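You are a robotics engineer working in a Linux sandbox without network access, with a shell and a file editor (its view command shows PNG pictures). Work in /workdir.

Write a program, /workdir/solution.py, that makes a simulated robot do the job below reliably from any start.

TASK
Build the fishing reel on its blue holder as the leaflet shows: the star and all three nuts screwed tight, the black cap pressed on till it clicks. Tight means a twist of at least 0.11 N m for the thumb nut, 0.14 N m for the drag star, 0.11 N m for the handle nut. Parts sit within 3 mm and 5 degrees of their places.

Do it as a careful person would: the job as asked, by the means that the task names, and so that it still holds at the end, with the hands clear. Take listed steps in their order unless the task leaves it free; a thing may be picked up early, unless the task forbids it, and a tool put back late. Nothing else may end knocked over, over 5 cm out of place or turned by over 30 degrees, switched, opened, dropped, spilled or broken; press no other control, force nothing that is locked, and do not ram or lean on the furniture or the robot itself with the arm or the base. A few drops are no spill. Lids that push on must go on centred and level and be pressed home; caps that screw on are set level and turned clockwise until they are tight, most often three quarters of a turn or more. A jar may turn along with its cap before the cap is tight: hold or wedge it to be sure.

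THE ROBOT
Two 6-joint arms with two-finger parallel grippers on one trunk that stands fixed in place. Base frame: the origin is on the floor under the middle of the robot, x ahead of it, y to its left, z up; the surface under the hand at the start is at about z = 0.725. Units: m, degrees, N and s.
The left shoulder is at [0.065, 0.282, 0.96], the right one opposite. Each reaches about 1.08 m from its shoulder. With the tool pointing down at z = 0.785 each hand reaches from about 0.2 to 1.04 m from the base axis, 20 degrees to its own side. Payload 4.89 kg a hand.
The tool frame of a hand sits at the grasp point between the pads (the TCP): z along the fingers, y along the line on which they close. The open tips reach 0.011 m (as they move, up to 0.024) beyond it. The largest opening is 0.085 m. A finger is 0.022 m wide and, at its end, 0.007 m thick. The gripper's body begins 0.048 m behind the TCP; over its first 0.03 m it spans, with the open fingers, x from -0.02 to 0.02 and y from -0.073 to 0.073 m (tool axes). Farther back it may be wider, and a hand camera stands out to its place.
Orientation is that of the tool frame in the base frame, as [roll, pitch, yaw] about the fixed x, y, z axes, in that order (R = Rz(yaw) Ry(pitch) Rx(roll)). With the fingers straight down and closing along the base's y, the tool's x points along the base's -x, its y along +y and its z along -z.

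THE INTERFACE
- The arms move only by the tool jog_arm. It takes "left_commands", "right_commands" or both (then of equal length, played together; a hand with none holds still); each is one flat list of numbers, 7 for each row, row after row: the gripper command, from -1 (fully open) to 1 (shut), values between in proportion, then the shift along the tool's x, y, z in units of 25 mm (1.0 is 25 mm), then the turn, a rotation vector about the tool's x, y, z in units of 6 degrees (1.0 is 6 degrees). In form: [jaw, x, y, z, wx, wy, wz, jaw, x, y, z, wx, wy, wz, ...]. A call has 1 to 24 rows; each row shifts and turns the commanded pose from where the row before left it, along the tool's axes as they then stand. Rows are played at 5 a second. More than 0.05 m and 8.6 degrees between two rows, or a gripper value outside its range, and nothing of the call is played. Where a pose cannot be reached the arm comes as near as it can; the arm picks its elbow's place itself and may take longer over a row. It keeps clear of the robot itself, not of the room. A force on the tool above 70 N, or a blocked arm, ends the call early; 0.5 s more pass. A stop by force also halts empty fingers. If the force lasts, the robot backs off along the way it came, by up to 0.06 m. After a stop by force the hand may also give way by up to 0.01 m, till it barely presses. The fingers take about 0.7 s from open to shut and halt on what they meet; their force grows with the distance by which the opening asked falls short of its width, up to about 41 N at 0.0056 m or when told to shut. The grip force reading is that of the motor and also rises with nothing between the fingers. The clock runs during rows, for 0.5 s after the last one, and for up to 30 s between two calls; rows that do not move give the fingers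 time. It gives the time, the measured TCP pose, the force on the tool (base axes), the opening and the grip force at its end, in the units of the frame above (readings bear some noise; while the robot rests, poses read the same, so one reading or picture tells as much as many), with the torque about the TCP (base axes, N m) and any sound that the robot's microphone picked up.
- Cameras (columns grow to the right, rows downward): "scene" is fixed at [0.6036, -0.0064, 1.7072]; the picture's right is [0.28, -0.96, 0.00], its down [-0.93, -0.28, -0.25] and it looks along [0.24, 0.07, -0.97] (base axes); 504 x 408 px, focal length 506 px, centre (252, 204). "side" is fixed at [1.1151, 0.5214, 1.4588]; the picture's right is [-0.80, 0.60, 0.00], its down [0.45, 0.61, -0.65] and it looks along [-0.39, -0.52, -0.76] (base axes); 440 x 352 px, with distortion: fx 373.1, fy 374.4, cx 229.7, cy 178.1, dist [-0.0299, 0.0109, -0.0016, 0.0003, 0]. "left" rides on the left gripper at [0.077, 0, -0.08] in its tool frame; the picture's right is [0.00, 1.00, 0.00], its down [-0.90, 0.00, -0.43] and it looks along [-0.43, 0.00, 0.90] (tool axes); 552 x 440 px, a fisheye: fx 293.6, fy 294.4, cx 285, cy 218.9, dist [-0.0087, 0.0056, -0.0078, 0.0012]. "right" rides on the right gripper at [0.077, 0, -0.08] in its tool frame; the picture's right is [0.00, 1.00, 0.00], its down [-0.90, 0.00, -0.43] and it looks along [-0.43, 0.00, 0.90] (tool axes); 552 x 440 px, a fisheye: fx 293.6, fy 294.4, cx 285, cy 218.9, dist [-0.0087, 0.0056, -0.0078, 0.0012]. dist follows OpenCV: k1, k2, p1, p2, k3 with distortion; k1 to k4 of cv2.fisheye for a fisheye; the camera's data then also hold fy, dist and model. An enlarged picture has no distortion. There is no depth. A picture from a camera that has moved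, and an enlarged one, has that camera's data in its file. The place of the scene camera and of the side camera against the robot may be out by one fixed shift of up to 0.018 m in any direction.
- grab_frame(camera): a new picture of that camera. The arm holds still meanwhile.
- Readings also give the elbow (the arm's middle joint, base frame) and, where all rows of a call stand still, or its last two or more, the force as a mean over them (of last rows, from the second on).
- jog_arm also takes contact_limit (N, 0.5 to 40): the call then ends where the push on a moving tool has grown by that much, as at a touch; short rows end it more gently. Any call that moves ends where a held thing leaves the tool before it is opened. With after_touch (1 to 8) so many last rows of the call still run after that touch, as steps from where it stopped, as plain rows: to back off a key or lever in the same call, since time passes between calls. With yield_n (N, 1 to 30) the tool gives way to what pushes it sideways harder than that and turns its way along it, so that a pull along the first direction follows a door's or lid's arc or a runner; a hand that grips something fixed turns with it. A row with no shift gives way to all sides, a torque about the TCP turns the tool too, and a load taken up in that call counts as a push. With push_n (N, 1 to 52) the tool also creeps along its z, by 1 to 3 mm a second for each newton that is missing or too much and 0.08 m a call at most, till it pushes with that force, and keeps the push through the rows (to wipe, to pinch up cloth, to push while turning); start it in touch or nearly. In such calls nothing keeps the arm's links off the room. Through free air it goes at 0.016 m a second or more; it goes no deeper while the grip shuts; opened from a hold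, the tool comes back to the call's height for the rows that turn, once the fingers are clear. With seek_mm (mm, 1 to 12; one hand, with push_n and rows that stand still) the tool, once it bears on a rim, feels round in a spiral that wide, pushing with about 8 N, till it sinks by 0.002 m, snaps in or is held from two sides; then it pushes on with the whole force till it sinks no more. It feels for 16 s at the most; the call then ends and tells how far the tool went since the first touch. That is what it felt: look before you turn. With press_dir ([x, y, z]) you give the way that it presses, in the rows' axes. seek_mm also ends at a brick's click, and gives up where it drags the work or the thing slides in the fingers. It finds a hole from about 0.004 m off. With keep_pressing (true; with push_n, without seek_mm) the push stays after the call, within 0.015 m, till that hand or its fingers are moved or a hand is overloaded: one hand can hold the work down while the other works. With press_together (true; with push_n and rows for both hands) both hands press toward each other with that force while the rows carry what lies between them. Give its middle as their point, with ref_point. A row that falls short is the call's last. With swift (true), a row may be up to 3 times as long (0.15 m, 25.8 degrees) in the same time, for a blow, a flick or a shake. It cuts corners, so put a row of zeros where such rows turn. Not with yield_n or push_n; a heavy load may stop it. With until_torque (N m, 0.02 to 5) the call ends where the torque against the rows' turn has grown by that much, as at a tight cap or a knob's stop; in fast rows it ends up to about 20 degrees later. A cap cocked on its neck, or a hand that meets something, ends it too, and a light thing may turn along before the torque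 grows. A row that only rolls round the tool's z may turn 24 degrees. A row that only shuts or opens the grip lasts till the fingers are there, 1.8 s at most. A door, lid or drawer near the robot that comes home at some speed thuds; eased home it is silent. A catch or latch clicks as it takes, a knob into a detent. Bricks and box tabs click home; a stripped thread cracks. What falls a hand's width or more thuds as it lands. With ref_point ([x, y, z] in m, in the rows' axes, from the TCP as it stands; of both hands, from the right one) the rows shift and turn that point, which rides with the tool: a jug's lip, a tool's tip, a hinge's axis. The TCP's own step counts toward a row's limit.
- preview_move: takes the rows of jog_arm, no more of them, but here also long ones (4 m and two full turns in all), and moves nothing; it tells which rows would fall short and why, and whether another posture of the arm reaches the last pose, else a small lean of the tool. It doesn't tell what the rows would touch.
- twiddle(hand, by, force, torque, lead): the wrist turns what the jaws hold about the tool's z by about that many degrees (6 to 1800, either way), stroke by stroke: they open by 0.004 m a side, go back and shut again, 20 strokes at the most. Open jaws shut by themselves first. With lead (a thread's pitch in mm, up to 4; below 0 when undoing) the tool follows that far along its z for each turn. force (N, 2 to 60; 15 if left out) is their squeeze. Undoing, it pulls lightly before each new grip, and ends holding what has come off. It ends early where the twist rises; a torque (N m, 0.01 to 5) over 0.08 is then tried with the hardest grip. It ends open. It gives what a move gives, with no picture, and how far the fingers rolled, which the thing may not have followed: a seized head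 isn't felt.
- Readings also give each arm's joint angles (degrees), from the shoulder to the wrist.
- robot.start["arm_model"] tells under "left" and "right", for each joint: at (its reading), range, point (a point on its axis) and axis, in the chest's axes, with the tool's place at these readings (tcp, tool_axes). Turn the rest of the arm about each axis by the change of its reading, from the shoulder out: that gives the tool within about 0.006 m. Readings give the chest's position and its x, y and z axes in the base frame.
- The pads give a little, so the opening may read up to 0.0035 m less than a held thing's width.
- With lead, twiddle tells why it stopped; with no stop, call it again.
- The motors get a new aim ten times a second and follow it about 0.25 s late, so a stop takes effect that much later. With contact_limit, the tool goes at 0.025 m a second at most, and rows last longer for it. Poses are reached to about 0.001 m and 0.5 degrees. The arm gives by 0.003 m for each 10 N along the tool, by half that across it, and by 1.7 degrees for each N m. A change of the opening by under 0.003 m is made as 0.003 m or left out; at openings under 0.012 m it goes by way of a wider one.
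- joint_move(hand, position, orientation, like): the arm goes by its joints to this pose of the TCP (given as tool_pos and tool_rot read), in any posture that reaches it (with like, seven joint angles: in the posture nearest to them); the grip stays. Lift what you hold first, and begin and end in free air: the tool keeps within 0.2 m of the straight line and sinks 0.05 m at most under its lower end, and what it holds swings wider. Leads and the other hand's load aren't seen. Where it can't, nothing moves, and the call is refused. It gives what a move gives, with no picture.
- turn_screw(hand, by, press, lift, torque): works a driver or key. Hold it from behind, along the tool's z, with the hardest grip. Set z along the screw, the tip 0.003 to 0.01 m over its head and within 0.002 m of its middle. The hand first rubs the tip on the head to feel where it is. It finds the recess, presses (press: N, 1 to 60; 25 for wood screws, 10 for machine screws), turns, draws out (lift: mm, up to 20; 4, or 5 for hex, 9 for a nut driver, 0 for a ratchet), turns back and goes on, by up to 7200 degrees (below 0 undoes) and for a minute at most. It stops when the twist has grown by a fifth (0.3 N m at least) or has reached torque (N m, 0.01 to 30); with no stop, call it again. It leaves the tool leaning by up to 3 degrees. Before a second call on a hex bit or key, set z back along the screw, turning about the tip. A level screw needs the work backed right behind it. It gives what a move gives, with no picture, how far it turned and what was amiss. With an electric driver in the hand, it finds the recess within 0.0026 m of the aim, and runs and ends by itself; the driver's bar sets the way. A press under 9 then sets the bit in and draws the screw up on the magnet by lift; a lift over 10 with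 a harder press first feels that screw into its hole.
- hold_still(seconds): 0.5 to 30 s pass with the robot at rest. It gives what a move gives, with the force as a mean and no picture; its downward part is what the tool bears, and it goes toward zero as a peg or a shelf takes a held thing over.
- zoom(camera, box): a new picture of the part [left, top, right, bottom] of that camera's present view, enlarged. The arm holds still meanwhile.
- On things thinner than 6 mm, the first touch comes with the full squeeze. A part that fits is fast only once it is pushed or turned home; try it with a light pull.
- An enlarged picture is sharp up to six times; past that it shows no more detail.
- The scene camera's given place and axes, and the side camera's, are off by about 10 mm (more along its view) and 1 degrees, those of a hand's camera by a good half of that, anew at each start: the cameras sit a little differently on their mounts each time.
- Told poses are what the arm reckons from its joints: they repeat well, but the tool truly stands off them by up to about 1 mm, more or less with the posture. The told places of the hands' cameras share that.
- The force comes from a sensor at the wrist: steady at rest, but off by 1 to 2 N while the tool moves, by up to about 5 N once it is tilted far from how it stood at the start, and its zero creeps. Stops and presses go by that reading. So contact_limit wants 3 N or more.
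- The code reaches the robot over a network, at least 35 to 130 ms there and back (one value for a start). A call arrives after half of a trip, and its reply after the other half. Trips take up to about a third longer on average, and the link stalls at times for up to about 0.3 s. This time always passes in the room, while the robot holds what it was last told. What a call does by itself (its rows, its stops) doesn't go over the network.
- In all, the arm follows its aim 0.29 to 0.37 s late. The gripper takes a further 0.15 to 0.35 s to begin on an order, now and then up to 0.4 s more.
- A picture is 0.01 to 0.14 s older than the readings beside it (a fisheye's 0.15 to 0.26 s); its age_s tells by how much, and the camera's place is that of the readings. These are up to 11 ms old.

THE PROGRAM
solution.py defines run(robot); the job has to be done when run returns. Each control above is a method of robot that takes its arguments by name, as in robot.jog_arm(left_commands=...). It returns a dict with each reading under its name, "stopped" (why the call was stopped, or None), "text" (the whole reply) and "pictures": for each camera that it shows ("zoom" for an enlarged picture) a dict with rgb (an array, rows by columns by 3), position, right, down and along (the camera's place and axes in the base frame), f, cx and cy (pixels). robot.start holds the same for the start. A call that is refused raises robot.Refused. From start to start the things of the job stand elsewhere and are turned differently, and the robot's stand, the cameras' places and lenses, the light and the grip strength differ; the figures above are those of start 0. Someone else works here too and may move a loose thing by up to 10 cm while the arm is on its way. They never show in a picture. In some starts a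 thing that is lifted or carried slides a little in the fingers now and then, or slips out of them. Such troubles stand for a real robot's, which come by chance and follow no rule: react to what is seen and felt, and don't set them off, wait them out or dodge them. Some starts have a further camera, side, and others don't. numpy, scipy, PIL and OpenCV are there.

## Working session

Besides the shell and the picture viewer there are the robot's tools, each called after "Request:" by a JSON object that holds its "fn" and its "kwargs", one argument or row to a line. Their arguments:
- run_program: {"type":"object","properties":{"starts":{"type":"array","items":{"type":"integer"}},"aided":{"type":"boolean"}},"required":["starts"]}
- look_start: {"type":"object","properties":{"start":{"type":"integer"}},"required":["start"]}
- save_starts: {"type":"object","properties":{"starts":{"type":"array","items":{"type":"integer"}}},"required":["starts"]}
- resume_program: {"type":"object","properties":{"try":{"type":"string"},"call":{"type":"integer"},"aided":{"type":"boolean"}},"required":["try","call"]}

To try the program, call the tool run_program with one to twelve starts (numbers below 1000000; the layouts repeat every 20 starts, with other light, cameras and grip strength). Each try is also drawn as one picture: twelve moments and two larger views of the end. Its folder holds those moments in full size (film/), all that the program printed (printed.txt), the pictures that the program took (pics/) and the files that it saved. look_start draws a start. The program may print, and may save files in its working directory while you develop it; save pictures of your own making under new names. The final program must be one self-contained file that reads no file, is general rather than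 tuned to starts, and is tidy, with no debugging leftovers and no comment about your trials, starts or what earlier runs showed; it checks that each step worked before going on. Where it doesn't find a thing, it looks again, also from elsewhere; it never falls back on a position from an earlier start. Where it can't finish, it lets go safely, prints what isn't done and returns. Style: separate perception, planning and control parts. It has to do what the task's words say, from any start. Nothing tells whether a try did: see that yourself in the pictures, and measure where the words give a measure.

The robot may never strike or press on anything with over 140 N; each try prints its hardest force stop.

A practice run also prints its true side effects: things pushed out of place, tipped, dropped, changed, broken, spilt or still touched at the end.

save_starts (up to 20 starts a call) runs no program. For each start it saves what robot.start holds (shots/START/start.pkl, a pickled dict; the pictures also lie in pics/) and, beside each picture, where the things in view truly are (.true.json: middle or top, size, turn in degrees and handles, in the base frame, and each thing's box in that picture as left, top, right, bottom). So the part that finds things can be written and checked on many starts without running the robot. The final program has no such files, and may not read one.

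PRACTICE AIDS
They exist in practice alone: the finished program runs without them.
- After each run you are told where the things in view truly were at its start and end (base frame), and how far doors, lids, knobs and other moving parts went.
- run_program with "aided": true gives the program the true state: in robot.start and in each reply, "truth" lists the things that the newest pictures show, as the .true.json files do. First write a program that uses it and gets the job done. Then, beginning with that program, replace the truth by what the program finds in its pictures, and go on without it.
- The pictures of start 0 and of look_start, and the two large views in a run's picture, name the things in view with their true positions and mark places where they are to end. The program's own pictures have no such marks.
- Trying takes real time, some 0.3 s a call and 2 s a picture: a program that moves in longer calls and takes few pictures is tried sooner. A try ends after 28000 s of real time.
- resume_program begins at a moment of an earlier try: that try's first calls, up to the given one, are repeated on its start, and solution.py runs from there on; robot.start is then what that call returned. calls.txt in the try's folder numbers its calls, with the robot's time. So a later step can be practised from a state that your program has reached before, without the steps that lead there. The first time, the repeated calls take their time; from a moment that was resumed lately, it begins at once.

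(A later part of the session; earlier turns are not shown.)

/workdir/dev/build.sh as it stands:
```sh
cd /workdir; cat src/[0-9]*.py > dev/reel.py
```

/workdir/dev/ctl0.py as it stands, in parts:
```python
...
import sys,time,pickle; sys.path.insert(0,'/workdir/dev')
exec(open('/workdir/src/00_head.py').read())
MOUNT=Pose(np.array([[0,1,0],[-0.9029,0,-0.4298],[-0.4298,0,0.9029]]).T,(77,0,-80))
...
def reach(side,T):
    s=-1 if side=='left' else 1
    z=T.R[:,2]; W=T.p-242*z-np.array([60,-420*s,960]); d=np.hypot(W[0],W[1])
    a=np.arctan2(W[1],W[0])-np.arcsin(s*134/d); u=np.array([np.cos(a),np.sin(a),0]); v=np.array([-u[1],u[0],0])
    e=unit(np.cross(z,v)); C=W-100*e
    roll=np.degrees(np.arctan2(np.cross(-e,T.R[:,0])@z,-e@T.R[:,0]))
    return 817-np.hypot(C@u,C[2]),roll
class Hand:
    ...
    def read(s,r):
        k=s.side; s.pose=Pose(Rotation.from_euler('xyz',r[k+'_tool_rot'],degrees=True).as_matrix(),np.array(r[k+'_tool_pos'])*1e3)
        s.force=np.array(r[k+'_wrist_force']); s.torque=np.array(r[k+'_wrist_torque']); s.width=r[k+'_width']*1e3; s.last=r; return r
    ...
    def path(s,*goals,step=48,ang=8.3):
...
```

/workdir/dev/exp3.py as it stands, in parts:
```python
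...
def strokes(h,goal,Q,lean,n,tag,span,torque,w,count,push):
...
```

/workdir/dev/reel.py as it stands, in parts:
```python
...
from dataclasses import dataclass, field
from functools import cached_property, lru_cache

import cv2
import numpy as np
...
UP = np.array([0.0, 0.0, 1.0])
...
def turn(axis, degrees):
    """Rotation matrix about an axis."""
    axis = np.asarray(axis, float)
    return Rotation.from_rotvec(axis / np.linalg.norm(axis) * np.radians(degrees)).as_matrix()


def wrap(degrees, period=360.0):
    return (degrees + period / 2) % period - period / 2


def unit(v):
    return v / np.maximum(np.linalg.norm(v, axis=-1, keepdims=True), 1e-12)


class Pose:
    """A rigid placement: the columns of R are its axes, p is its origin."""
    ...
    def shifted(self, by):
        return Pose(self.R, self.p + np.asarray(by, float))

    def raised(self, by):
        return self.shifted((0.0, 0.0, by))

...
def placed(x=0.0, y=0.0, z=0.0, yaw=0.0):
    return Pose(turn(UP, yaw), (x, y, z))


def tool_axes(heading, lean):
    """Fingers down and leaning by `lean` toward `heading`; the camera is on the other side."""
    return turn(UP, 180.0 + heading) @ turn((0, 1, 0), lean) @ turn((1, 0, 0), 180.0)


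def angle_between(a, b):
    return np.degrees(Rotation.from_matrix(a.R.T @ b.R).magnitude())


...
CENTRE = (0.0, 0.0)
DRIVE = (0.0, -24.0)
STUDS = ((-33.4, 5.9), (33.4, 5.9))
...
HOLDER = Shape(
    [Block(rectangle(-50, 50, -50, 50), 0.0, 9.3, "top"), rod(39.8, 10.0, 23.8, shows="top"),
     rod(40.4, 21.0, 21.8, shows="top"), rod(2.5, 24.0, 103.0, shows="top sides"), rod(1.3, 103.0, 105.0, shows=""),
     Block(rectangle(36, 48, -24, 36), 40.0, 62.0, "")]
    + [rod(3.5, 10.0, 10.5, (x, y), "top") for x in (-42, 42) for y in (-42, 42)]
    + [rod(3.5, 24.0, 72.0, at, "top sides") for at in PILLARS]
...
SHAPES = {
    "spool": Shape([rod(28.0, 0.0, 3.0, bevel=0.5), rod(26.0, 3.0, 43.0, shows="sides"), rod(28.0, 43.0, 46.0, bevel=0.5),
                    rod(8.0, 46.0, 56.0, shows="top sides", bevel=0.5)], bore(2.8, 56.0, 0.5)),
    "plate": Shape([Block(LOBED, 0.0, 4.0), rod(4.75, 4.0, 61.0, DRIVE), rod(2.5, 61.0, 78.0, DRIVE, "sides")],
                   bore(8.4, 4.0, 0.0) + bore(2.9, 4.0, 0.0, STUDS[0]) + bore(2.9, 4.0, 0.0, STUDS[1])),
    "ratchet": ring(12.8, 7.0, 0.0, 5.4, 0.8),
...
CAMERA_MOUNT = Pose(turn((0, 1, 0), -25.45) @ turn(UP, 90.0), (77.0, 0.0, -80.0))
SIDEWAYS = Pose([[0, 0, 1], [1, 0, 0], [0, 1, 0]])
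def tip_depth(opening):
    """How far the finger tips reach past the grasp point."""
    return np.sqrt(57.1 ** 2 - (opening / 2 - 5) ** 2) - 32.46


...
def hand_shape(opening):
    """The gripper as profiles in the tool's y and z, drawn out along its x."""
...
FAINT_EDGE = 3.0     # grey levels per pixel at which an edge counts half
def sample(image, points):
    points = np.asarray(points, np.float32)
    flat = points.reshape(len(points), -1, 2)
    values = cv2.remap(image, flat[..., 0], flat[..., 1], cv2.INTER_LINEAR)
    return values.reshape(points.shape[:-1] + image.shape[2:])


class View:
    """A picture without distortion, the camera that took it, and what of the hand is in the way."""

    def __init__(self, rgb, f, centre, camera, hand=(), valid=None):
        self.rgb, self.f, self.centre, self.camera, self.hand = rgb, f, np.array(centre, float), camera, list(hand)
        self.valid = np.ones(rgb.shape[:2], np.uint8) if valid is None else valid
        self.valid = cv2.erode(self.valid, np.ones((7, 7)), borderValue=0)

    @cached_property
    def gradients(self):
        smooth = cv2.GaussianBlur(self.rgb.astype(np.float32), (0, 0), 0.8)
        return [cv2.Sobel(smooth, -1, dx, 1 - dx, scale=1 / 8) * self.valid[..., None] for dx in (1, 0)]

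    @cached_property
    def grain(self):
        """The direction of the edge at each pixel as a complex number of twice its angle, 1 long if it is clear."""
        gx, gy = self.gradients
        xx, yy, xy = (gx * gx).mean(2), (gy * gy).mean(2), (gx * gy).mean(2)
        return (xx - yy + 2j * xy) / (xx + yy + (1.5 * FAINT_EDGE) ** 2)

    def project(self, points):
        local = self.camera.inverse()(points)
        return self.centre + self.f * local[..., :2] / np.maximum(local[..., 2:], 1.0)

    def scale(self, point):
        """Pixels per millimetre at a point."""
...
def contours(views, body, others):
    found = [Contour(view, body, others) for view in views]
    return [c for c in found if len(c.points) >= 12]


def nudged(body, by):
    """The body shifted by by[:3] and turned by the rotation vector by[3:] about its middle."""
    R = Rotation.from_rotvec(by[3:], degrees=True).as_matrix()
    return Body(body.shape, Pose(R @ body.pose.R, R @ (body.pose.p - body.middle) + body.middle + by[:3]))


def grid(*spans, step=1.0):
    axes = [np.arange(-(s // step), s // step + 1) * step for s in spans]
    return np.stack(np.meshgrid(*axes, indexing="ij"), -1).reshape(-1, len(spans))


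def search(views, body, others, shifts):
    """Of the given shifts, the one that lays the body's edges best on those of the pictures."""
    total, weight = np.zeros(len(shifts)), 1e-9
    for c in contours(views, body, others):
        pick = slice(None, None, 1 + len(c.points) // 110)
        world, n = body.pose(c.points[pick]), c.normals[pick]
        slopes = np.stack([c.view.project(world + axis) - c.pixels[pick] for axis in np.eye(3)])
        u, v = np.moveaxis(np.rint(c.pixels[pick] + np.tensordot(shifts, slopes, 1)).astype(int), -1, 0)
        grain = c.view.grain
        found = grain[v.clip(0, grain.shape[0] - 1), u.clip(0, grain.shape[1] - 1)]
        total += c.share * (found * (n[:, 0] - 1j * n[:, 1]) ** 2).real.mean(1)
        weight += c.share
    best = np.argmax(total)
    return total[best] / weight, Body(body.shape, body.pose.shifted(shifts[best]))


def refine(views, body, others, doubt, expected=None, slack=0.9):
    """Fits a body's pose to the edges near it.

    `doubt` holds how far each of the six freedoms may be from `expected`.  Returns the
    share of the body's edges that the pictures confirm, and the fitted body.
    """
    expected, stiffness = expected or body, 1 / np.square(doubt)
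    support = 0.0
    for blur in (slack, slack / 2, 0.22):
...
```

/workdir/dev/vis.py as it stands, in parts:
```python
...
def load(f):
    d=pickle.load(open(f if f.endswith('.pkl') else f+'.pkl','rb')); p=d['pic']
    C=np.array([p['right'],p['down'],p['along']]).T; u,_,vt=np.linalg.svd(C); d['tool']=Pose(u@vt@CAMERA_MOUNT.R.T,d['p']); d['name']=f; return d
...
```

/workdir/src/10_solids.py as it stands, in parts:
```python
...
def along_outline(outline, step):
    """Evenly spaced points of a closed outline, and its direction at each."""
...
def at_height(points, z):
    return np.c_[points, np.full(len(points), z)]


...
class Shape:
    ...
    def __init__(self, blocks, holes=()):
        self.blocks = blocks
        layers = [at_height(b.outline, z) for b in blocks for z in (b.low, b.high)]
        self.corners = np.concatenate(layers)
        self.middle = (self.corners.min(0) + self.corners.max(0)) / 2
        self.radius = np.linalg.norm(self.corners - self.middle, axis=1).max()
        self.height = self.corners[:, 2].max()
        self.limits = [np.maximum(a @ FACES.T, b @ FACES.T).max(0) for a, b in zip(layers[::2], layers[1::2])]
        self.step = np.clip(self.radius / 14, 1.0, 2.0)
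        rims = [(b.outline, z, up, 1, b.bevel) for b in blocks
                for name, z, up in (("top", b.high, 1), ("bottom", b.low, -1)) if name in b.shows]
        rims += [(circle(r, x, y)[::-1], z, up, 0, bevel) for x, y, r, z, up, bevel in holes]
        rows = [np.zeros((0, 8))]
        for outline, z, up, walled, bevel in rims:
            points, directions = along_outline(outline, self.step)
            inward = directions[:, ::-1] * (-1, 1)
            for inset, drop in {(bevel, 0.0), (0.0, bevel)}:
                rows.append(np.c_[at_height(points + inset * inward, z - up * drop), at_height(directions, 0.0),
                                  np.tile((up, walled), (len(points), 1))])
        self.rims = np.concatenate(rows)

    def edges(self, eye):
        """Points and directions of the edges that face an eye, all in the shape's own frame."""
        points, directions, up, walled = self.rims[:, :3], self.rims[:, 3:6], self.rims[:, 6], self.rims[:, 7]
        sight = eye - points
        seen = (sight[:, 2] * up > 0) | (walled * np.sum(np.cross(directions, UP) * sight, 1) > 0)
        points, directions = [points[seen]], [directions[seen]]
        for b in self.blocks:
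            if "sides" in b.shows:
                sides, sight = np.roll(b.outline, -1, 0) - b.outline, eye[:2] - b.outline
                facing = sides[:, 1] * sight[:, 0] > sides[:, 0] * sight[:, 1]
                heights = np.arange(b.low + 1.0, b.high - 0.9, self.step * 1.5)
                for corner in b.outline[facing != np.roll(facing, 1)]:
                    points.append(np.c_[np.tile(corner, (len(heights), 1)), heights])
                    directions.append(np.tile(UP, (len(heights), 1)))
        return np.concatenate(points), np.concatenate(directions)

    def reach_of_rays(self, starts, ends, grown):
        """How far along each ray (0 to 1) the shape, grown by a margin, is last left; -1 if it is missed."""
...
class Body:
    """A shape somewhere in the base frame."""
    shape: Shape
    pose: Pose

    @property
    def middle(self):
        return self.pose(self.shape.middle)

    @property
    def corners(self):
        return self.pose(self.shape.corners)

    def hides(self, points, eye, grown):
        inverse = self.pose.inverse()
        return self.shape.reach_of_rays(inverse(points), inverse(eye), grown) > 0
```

View /workdir/tmp/m.png

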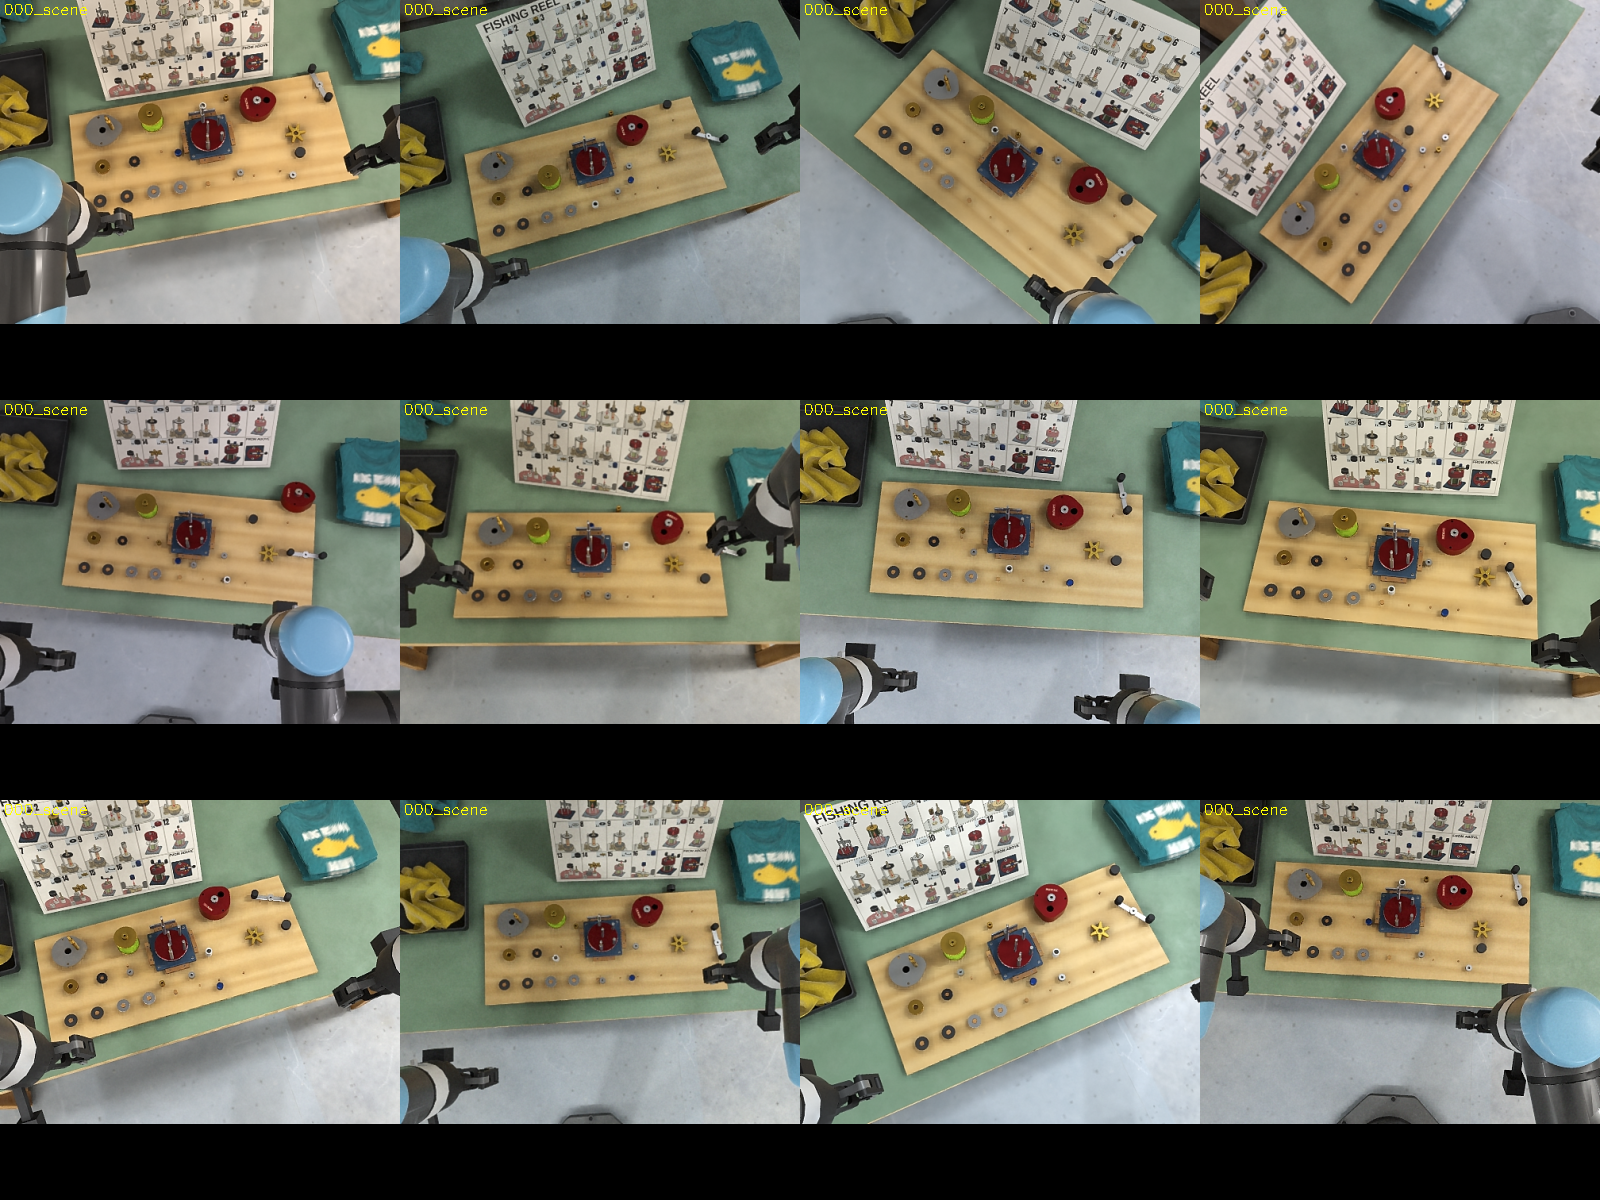

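```bash
cd /workdir
python3 - <<'E'
import re
s=open('src/10_solids.py').read()
s=s.replace('''        self.rims = np.concatenate(rows)

''','''        self.rims = np.concatenate(rows)

    @cached_property
    def skin(self):
        """Points all over the surface, closer together on small blocks."""
        points = []
        for b in self.blocks:
            centre = b.outline.mean(0)
            size = np.linalg.norm(b.outline - centre, axis=1).max()
            step = np.clip(size / 7, 3.0, 7.0)
            wall = np.r_[along_outline(b.outline, step)[0], b.outline[::1 + len(b.outline) // 12]]
            points += [at_height(wall, z) for z in np.linspace(b.low, b.high, 2 + int((b.high - b.low) / step))]
            for share in np.arange(1, size / step) * step / size:
                face = along_outline(centre + share * (b.outline - centre), step)[0]
                points += [at_height(face, b.low), at_height(face, b.high)]
        return np.concatenate(points)

''')
s=s.replace('''    shape: Shape
    pose: Pose
''','''    shape: Shape
    pose: Pose

    def at(self, pose):
        return Body(self.shape, pose)
''')
s=s.replace('''    def hides(self''','''    @cached_property
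    def relief(self):
        """The corner of a millimetre grid under the body, and the body's heights on that grid, with a margin."""
        low, high = np.floor(self.corners.min(0) - 3), np.ceil(self.corners.max(0) + 3)
        x, y = np.mgrid[low[0]:high[0], low[1]:high[1]]
        cells, inverse = np.c_[x.ravel(), y.ravel()], self.pose.inverse()
        far = self.shape.reach_of_rays(inverse(at_height(cells, low[2])), inverse(at_height(cells, high[2])), 1.2)
        return low[:2].astype(int), np.where(far < 0, 0, low[2] + far * (high[2] - low[2])).reshape(x.shape)

    def hides(self''')
open('src/10_solids.py','w').write(s)
s=open('src/30_fit.py').read()
a=s.index('    @cached_property\n    def grain'); b=s.index('    def project')
s=s[:a]+'''    def grain(self, blur):
        """The direction of the edge near each pixel as a vector of twice its angle, 1 long if it is clear."""
        blur = round(blur)
        if blur not in self.grains:
            gx, gy = self.gradients
            xx, yy, xy = (gx * gx).mean(2), (gy * gy).mean(2), (gx * gy).mean(2)
            grain = np.dstack([xx - yy, 2 * xy]) / (xx + yy + (1.5 * FAINT_EDGE) ** 2)[..., None]
            self.grains[blur] = cv2.GaussianBlur(grain, (0, 0), blur) * np.hypot(1, blur / 2) if blur else grain
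        return self.grains[blur]

'''+s[b:]
s=s.replace('''borderValue=0)
''','''borderValue=0)
        self.grains = {}
''',1)
a=s.index('def search('); b=s.index('def refine(')
s=s[:a]+'''def search(views, body, others, spans, step=1.0):
    """Shifts a body by up to `spans` along x, y and z, to where its edges lie best on those of the pictures."""
    shifts = grid(*spans, step=step)
    total, weight = np.zeros(len(shifts)), 1e-9
    for c in contours(views, body, others):
        view, pick = c.view, slice(None, None, 1 + len(c.points) // 110)
        local = np.float32(view.camera.inverse()(body.pose(c.points[pick])))
        nx, ny = c.normals[pick].T
        grain = view.grain(0.35 * step * c.scale)
        for first in range(0, len(shifts), 8000):
            moved = local + np.float32(shifts[first:first + 8000] @ view.camera.R)[:, None]
            found = sample(grain, view.centre + view.f * moved[..., :2] / moved[..., 2:])
            total[first:first + 8000] += c.share * (found[..., 0] @ (nx * nx - ny * ny) + found[..., 1] @ (2 * nx * ny)) / len(nx)
        weight += c.share
    best = np.argmax(total)
    return total[best] / weight, body.at(body.pose.shifted(shifts[best]))


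'''+s[b:]
s=s.replace("return Body(body.shape, Pose(R @ body.pose.R, R @ (body.pose.p - body.middle) + body.middle + by[:3]))","return body.at(Pose(R @ body.pose.R, R @ (body.pose.p - body.middle) + body.middle + by[:3]))")
open('src/30_fit.py','w').write(s)
E
cat > src/25_steps.py <<'E'


@dataclass(frozen=True)
class Site:
    """Where a part is held: a wall of some width between two heights, at any heading or at the given ones."""
    width: float
    tips: float
    top: float
    at: tuple = CENTRE
    headings: tuple = tuple(range(-180, 180, 10))


SITES = {
    "spool": [Site(56.0, 30.0, 46.0)],
    "plate": [Site(9.5, 36.0, 61.0, DRIVE)],
    "ratchet": [Site(25.6, -2.5, 7.0)],
    "pinion": [Site(12.8, 2.5, 15.0)],
    "gear": [Site(33.6, 0.0, 10.0)],
    "carbon washer": [Site(30.0, -5.0, 1.8)],
    "steel washer": [Site(30.0, -5.0, 1.8)],
    "sleeve": [Site(16.0, 5.0, 20.5)],
    "cover": [Site(18.0, 31.8, 41.0)],
    "thumb nut": [Site(15.8, 2.5, 13.0)],
    "cap": [Site(24.0, 4.0, 14.0)],
    "star": [Site(50.0, 0.0, 9.0, headings=tuple(range(-180, 180, 60)))],
    "crank": [Site(18.0, 10.0, 25.0, (0.0, y)) for y in (-42.0, 42.0)],
    "handle nut": [Site(16.0, 4.0, 15.5)],
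}

# The turn about its axis after which a part looks the same; the others are round.
PERIODS = {"plate": 360.0, "cover": 360.0, "crank": 180.0, "star": 60.0}


@dataclass(frozen=True)
class Step:
    """One part of the leaflet: its place on the holder, and the part whose shaft takes it.

    `entry` is the height of its foot where the close fit begins.  A part with a `twist`
    (N m) is screwed tight, one with a `push` (N) is pressed on.
    """
    kind: str
    at: tuple
    seat: float
    entry: float
    onto: str
    twist: float = 0.0
    push: float = 0.0


LEAFLET = [
    Step("spool", CENTRE, 24.0, 105.0, "holder"),
    Step("plate", CENTRE, 72.0, 116.0, "holder"),
    Step("ratchet", DRIVE, 76.0, 135.0, "plate"),
    Step("pinion", CENTRE, 80.0, 105.0, "holder"),
    Step("gear", DRIVE, 83.0, 135.0, "plate"),
    Step("carbon washer", DRIVE, 93.0, 135.0, "plate"),
    Step("steel washer", DRIVE, 94.8, 135.0, "plate"),
    Step("carbon washer", DRIVE, 96.6, 135.0, "plate"),
    Step("steel washer", DRIVE, 98.4, 135.0, "plate"),
    Step("sleeve", DRIVE, 100.2, 135.0, "plate"),
    Step("cover", CENTRE, 76.0, 95.0, "holder"),
    Step("thumb nut", STUDS[0], 106.0, 116.0, "holder", twist=0.2),
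    Step("thumb nut", STUDS[1], 106.0, 116.0, "holder", twist=0.2),
    Step("cap", CENTRE, 107.0, 117.0, "cover", push=50.0),
    Step("star", DRIVE, 120.7, 135.0, "plate", twist=0.25),
    Step("crank", DRIVE, 131.0, 151.0, "plate"),
    Step("handle nut", DRIVE, 139.0, 151.0, "plate", twist=0.2),
]
E
cat > src/50_plan.py <<'E'


# ----------------------------------------------------------------------------
# Planning
# ----------------------------------------------------------------------------

SIDES = {"left": 1, "right": -1}
ROLL_LIMIT = 162.0
LEANS = (0, 6, 12, 18, 24, 30)
PLAY = 9.0           # how much wider than a part the fingers open


def arm_base(side):
    return np.array([60.0, 420.0 * SIDES[side], 960.0])


def stretch(side, tool):
    """How much further the arm could stretch at a tool pose, and the angle of its last joint there."""
    x, _, z = tool.R.T
    wrist = tool.p - 242 * z - arm_base(side)
    bearing = np.arctan2(wrist[1], wrist[0]) + np.arcsin(SIDES[side] * 134 / max(np.hypot(*wrist[:2]), 134))
    ahead = np.array([np.cos(bearing), np.sin(bearing), 0.0])
    link = unit(np.array([-z[2] * ahead[0], -z[2] * ahead[1], z @ ahead]))
    end = wrist - 100 * link
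    return 817 - np.hypot(end @ ahead, end[2]), np.degrees(np.arctan2(link @ tool.R[:, 1], -link @ x))


def strain(side, *tools):
    """A cost for postures near the arm's limits; infinite beyond them."""
    reserves, rolls = np.array([stretch(side, tool) for tool in tools]).T
    reserve, roll = reserves.min(), np.abs(rolls).max()
    return np.inf if reserve < 4 or roll > ROLL_LIMIT else max(0.0, 1 - reserve / 25) + roll / 400


def pulled_in(side, tool):
    """The nearest pose at the same height that the arm reaches."""
    while stretch(side, tool)[0] < 4:
        tool = tool.shifted(2 * unit((arm_base(side) - tool.p) * (1, 1, 0)))
    return tool


def line(side, start, goal, step, finer=1):
    """Poses from after start up to goal, turning the way round that keeps the last joint in its range."""
    q = Rotation.from_matrix(goal.R @ start.R.T).as_quat()
    rolled = stretch(side, start)[1] - stretch(side, goal)[1]
    yaw = rolled + wrap(np.degrees(2 * np.arctan2(q[2], q[3])) - rolled)
    rest = Rotation.from_matrix(start.R.T @ turn(UP, -yaw) @ goal.R).as_rotvec(degrees=True)
    count = finer * int(1 + max(np.linalg.norm(goal.p - start.p) / step, np.hypot(yaw, np.linalg.norm(rest)) / 8.0))
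    return [Pose(turn(UP, yaw * t) @ start.R @ Rotation.from_rotvec(rest * t, degrees=True).as_matrix(),
                 start.p + t * (goal.p - start.p)) for t in np.arange(1, count + 1) / count]


class Relief:
    """The height of everything on the table, on a millimetre grid."""
    ORIGIN = np.array([0, -900])

    def __init__(self, heights):
        self.heights = heights

    def with_bodies(self, bodies):
        heights = self.heights.copy()
        for body in bodies:
            corner, patch = body.relief
            i, j = corner - self.ORIGIN
            window = heights[i:i + patch.shape[0], j:j + patch.shape[1]]
            np.maximum(window, patch, out=window)
        return Relief(heights)

    def widened(self, by):
        return Relief(cv2.dilate(self.heights, cv2.getStructuringElement(cv2.MORPH_ELLIPSE, (2 * by + 1,) * 2)))

    def under(self, points):
        cells = np.clip(np.rint(points[..., :2] - self.ORIGIN), 0, np.subtract(self.heights.shape, 1)).astype(int)
        return self.heights[cells[..., 0], cells[..., 1]]

    def gap(self, points):
        """How far points could sink before one of them touches."""
        return float(np.min(points[:, 2] - self.under(points)))


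@lru_cache(maxsize=None)
def hand_skin(opening, shutting_to):
    """The gripper's surface in the tool frame, as deep as its fingers get while they shut."""
    points = SIDEWAYS(hand_shape(opening).skin)
    return points[points[:, 2] > -160] + UP * (tip_depth(shutting_to) - tip_depth(opening))


def skin_at(site):
    return hand_skin(round(min(site.width + PLAY, 85)), round(site.width))


def route(side, start, goal, skin, relief, step, clearance=10.0):
    """Poses from start to goal that rise only as far as the things in the way demand."""
    wide, finer = relief.widened(7), 4
    poses = [start] + line(side, start, goal, step, finer)
    for _ in range(2):
        needs = np.array([pose.p[2] + max(0.0, clearance - wide.gap(pose(skin))) for pose in poses])
        needs = np.array([needs[max(0, i - finer):i + finer + 1].max() for i in range(len(poses))])
        needs = np.minimum(np.maximum.accumulate(needs), np.maximum.accumulate(needs[::-1])[::-1])
        poses = [pulled_in(side, pose.raised(z - pose.p[2])) for pose, z in zip(poses, needs)]
    corners = [start] + poses[::finer] + [goal]
    return [pose for a, b in zip(corners, corners[1:]) for pose in line(side, a, b, 45.0)]


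def grasp_at(site, heading, lean, tips):
    """The tool's pose in a part's frame, with the lowest corner of the pads at the height `tips`."""
    side = 1 if lean >= 0 else -1
    corner = turn(UP, heading) @ (-side * 11 * (1 - abs(lean) / 50), 0, 0) + (*site.at, tips)
    R = tool_axes(heading, lean)
    return Pose(R, corner - R @ (11 * side, 0, tip_depth(site.width)))


def spare_height(site, lean):
    """How much higher than usual the pads may sit and still hold."""
    lost = 11 * (1 - abs(lean) / 50) * np.tan(np.radians(abs(lean)))
    return site.top - site.tips - lost - min(4.5, 0.7 * site.top)


@dataclass
class Carry:
    """How a part is to be taken from where it lies to `goal`, and let go `drop` above it."""
    cost: float
    side: str
    site: Site
    grasp: Pose
    goal: Pose
    drop: float


def grasps(side, site, lean, pose, relief):
    """The grasps that are free where a part lies, with their costs."""
    skin, found, wide = skin_at(site), [], relief.wide
    for heading in site.headings:
        grasp = grasp_at(site, heading, lean, site.tips)
        cost = strain(side, pose @ grasp, (pose @ grasp).raised(60))
        if cost < np.inf:
            points = (pose @ grasp)(skin)
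            rise = max(0.0, 0.4 - relief.gap(points))
            if rise <= spare_height(site, lean):
                tight = wide.gap(points) + rise < 0
                found.append((cost + 0.15 * rise + 0.4 * tight, grasp.raised(rise)))
    return sorted(found, key=lambda pair: pair[0])


def carries(kind, pose, goal, period, headroom, max_drop, there, here):
    """The ways to take a part from `pose` to `goal`, or to that turned by a multiple of `period`; best first.

    `there` is the relief with the part in it, `here` the one without.
    """
    found = []
    for side, site, lean in product(SIDES, SITES[kind], LEANS):
        options = grasps(side, site, lean, pose, there)
        for cost, grasp in options if period > 10 else options[:1]:
            for yaw in np.arange(0, 360, period):
                place = goal @ placed(yaw=yaw)
                total = cost + strain(side, place @ grasp, (place @ grasp).raised(headroom)) + lean / 20
                if total < np.inf:
                    points = (place @ grasp)(skin_at(site))
                    drop = max(0.0, 0.4 - here.gap(points))
                    if drop <= max_drop:
                        total += 0.1 * drop + 0.4 * (here.wide.gap(points) + drop < 0)
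                        total += abs(stretch(side, place @ grasp)[1] - stretch(side, pose @ grasp)[1]) / 900
                        found.append(Carry(total, side, site, grasp, place, drop))
    return sorted(found, key=lambda carry: carry.cost)


@dataclass
class Strokes:
    """How a nut is turned: the hand grips at the heading `first` and turns clockwise by `span`."""
    side: str
    site: Site
    lean: float
    first: float
    span: float


def plan_strokes(site, seat, travel, relief):
    """The longest turn that either hand can give a nut on its way down to `seat`."""
    found = []
    for side, lean in product(SIDES, LEANS):
        free = []
        for heading in range(-180, 180, 5):
            tool = seat @ grasp_at(site, heading, lean, site.tips)
            if strain(side, tool, tool.raised(travel)) < np.inf and relief.gap(tool(skin_at(site))) > 0:
                free.append((stretch(side, tool)[1], heading))
        free.sort()
        for i, (_, first) in enumerate(free):
            run = takewhile(lambda pair: wrap(first - 5 * pair[0] - pair[1][1]) == 0, enumerate(free[i:]))
            found.append(Strokes(side, site, lean, first, 5.0 * (len(list(run)) - 1)))
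    return max(found, key=lambda strokes: strokes.span - 2 * strokes.lean, default=None)
E
python3 - <<'E'
s=open('/workdir/src/50_plan.py').read()
s=s.replace('''    def under(self''','''    @cached_property
    def wide(self):
        return self.widened(2)

    def under(self''')
open('/workdir/src/50_plan.py','w').write(s)
s=open('/workdir/src/00_head.py').read()
s=s.replace("from functools import cached_property, lru_cache\n","from functools import cached_property, lru_cache\nfrom itertools import product, takewhile\n")
open('/workdir/src/00_head.py','w').write(s)
E
sh dev/build.sh; cd dev; python3 - <<'E'
from reel import *
import ctl0,time
for side in SIDES:
  for h,l in ((0,0),(40,20),(-120,10),(100,35)):
    T=Pose(tool_axes(h,l),(800,50,850)); print(np.round(stretch(side,T),1),np.round(ctl0.reach(side,T),1))
t=time.time(); print(hand_skin(25,16).shape, SHAPES['cover'].skin.shape,time.time()-t)
t=time.time(); b=Body(HOLDER,placed(790,0,737)); print(b.relief[1].max(),time.time()-t)
E
```

```text
[ 88.5 -17.2] [ 88.5 -17.2]
[121.5 -60.9] [121.5 -60.9]
[ 84.7 105.8] [ 84.7 105.8]
[  -6.9 -130.7] [  -6.9 -130.7]
[39.4 23.6] [39.4 23.6]
[123. -17.] [123. -17.]
[ -0.8 145.6] [ -0.8 145.6]
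[ 89.3 -84.7] [ 89.3 -84.7]
(8552, 3) (829, 3) 0.008295536041259766
854.2 0.05338239669799805
```

```bash
cd /workdir; python3 - <<'E'
import pickle,sys; sys.path.insert(0,'dev')
from reel import *
for s in [0,1,2,5,26,106]:
    d=pickle.load(open(f'shots/{s}/start.pkl','rb'))
    for side in SIDES:
        p=d['pictures'][side]; T=Pose(Rotation.from_euler('xyz',d[side+'_tool_rot'],degrees=True).as_matrix(),np.array(d[side+'_tool_pos'])*1e3)
        C=Pose(np.array([p['right'],p['down'],p['along']]).T,np.array(p['position'])*1e3); M=T.inverse()@C
        print(s,side,M.p.round(1),round(angle_between(M,CAMERA_MOUNT),2),{k:v for k,v in p.items() if k not in('rgb','right','down','along','position')})
print([k for k in d])
E
```

```text
0 left [ 75.8   0.4 -80.4] 0.02 {'f': 293.6, 'cx': 285.0, 'cy': 218.9, 'fy': 294.4, 'dist': array([-0.0087,  0.0056, -0.0078,  0.0012]), 'model': 'fisheye', 'age_s': 0.197}
0 right [ 77.7   0.3 -78.3] 0.05 {'f': 293.6, 'cx': 285.0, 'cy': 218.9, 'fy': 294.4, 'dist': array([-0.0087,  0.0056, -0.0078,  0.0012]), 'model': 'fisheye', 'age_s': 0.178}
1 left [ 76.1   0.5 -80.1] 0.08 {'f': 293.6, 'cx': 285.0, 'cy': 218.9, 'fy': 294.4, 'dist': array([-0.0087,  0.0056, -0.0078,  0.0012]), 'model': 'fisheye', 'age_s': 0.193}
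1 right [ 77.1   0.7 -79. ] 0.02 {'f': 293.6, 'cx': 285.0, 'cy': 218.9, 'fy': 294.4, 'dist': array([-0.0087,  0.0056, -0.0078,  0.0012]), 'model': 'fisheye', 'age_s': 0.224}
2 left [ 75.6   0.1 -80.4] 0.1 {'f': 293.6, 'cx': 285.0, 'cy': 218.9, 'fy': 294.4, 'dist': array([-0.0087,  0.0056, -0.0078,  0.0012]), 'model': 'fisheye', 'age_s': 0.177}
2 right [ 77.6   0.8 -78.4] 0.12 {'f': 293.6, 'cx': 285.0, 'cy': 218.9, 'fy': 294.4, 'dist': array([-0.0087,  0.0056, -0.0078,  0.0012]), 'model': 'fisheye', 'age_s': 0.198}
5 left [ 76.    0.  -80.3] 0.13 {'f': 293.6, 'cx': 285.0, 'cy': 218.9, 'fy': 294.4, 'dist': array([-0.0087,  0.0056, -0.0078,  0.0012]), 'model': 'fisheye', 'age_s': 0.204}
5 right [ 77.3   0.8 -78.7] 0.05 {'f': 293.6, 'cx': 285.0, 'cy': 218.9, 'fy': 294.4, 'dist': array([-0.0087,  0.0056, -0.0078,  0.0012]), 'model': 'fisheye', 'age_s': 0.217}
26 left [ 76.6   0.5 -79.9] 0.1 {'f': 293.6, 'cx': 285.0, 'cy': 218.9, 'fy': 294.4, 'dist': array([-0.0087,  0.0056, -0.0078,  0.0012]), 'model': 'fisheye', 'age_s': 0.198}
26 right [ 77.6  -0.2 -78.6] 0.02 {'f': 293.6, 'cx': 285.0, 'cy': 218.9, 'fy': 294.4, 'dist': array([-0.0087,  0.0056, -0.0078,  0.0012]), 'model': 'fisheye', 'age_s': 0.235}
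106 left [ 76.6   0.7 -80.5] 0.08 {'f': 293.6, 'cx': 285.0, 'cy': 218.9, 'fy': 294.4, 'dist': array([-0.0087,  0.0056, -0.0078,  0.0012]), 'model': 'fisheye', 'age_s': 0.203}
106 right [ 77.6  -0.3 -78.6] 0.12 {'f': 293.6, 'cx': 285.0, 'cy': 218.9, 'fy': 294.4, 'dist': array([-0.0087,  0.0056, -0.0078,  0.0012]), 'model': 'fisheye', 'age_s': 0.206}
['stopped', 'text', 'time', 'left_tool_pos', 'left_tool_rot', 'left_wrist_force', 'left_wrist_torque', 'left_width', 'left_finger_force', 'left_joint angles', 'left_elbow', 'right_tool_pos', 'right_tool_rot', 'right_wrist_force', 'right_wrist_torque', 'right_width', 'right_finger_force', 'right_joint angles', 'right_elbow', 'chest position', 'chest axes', 'pictures', 'arm_model']
```

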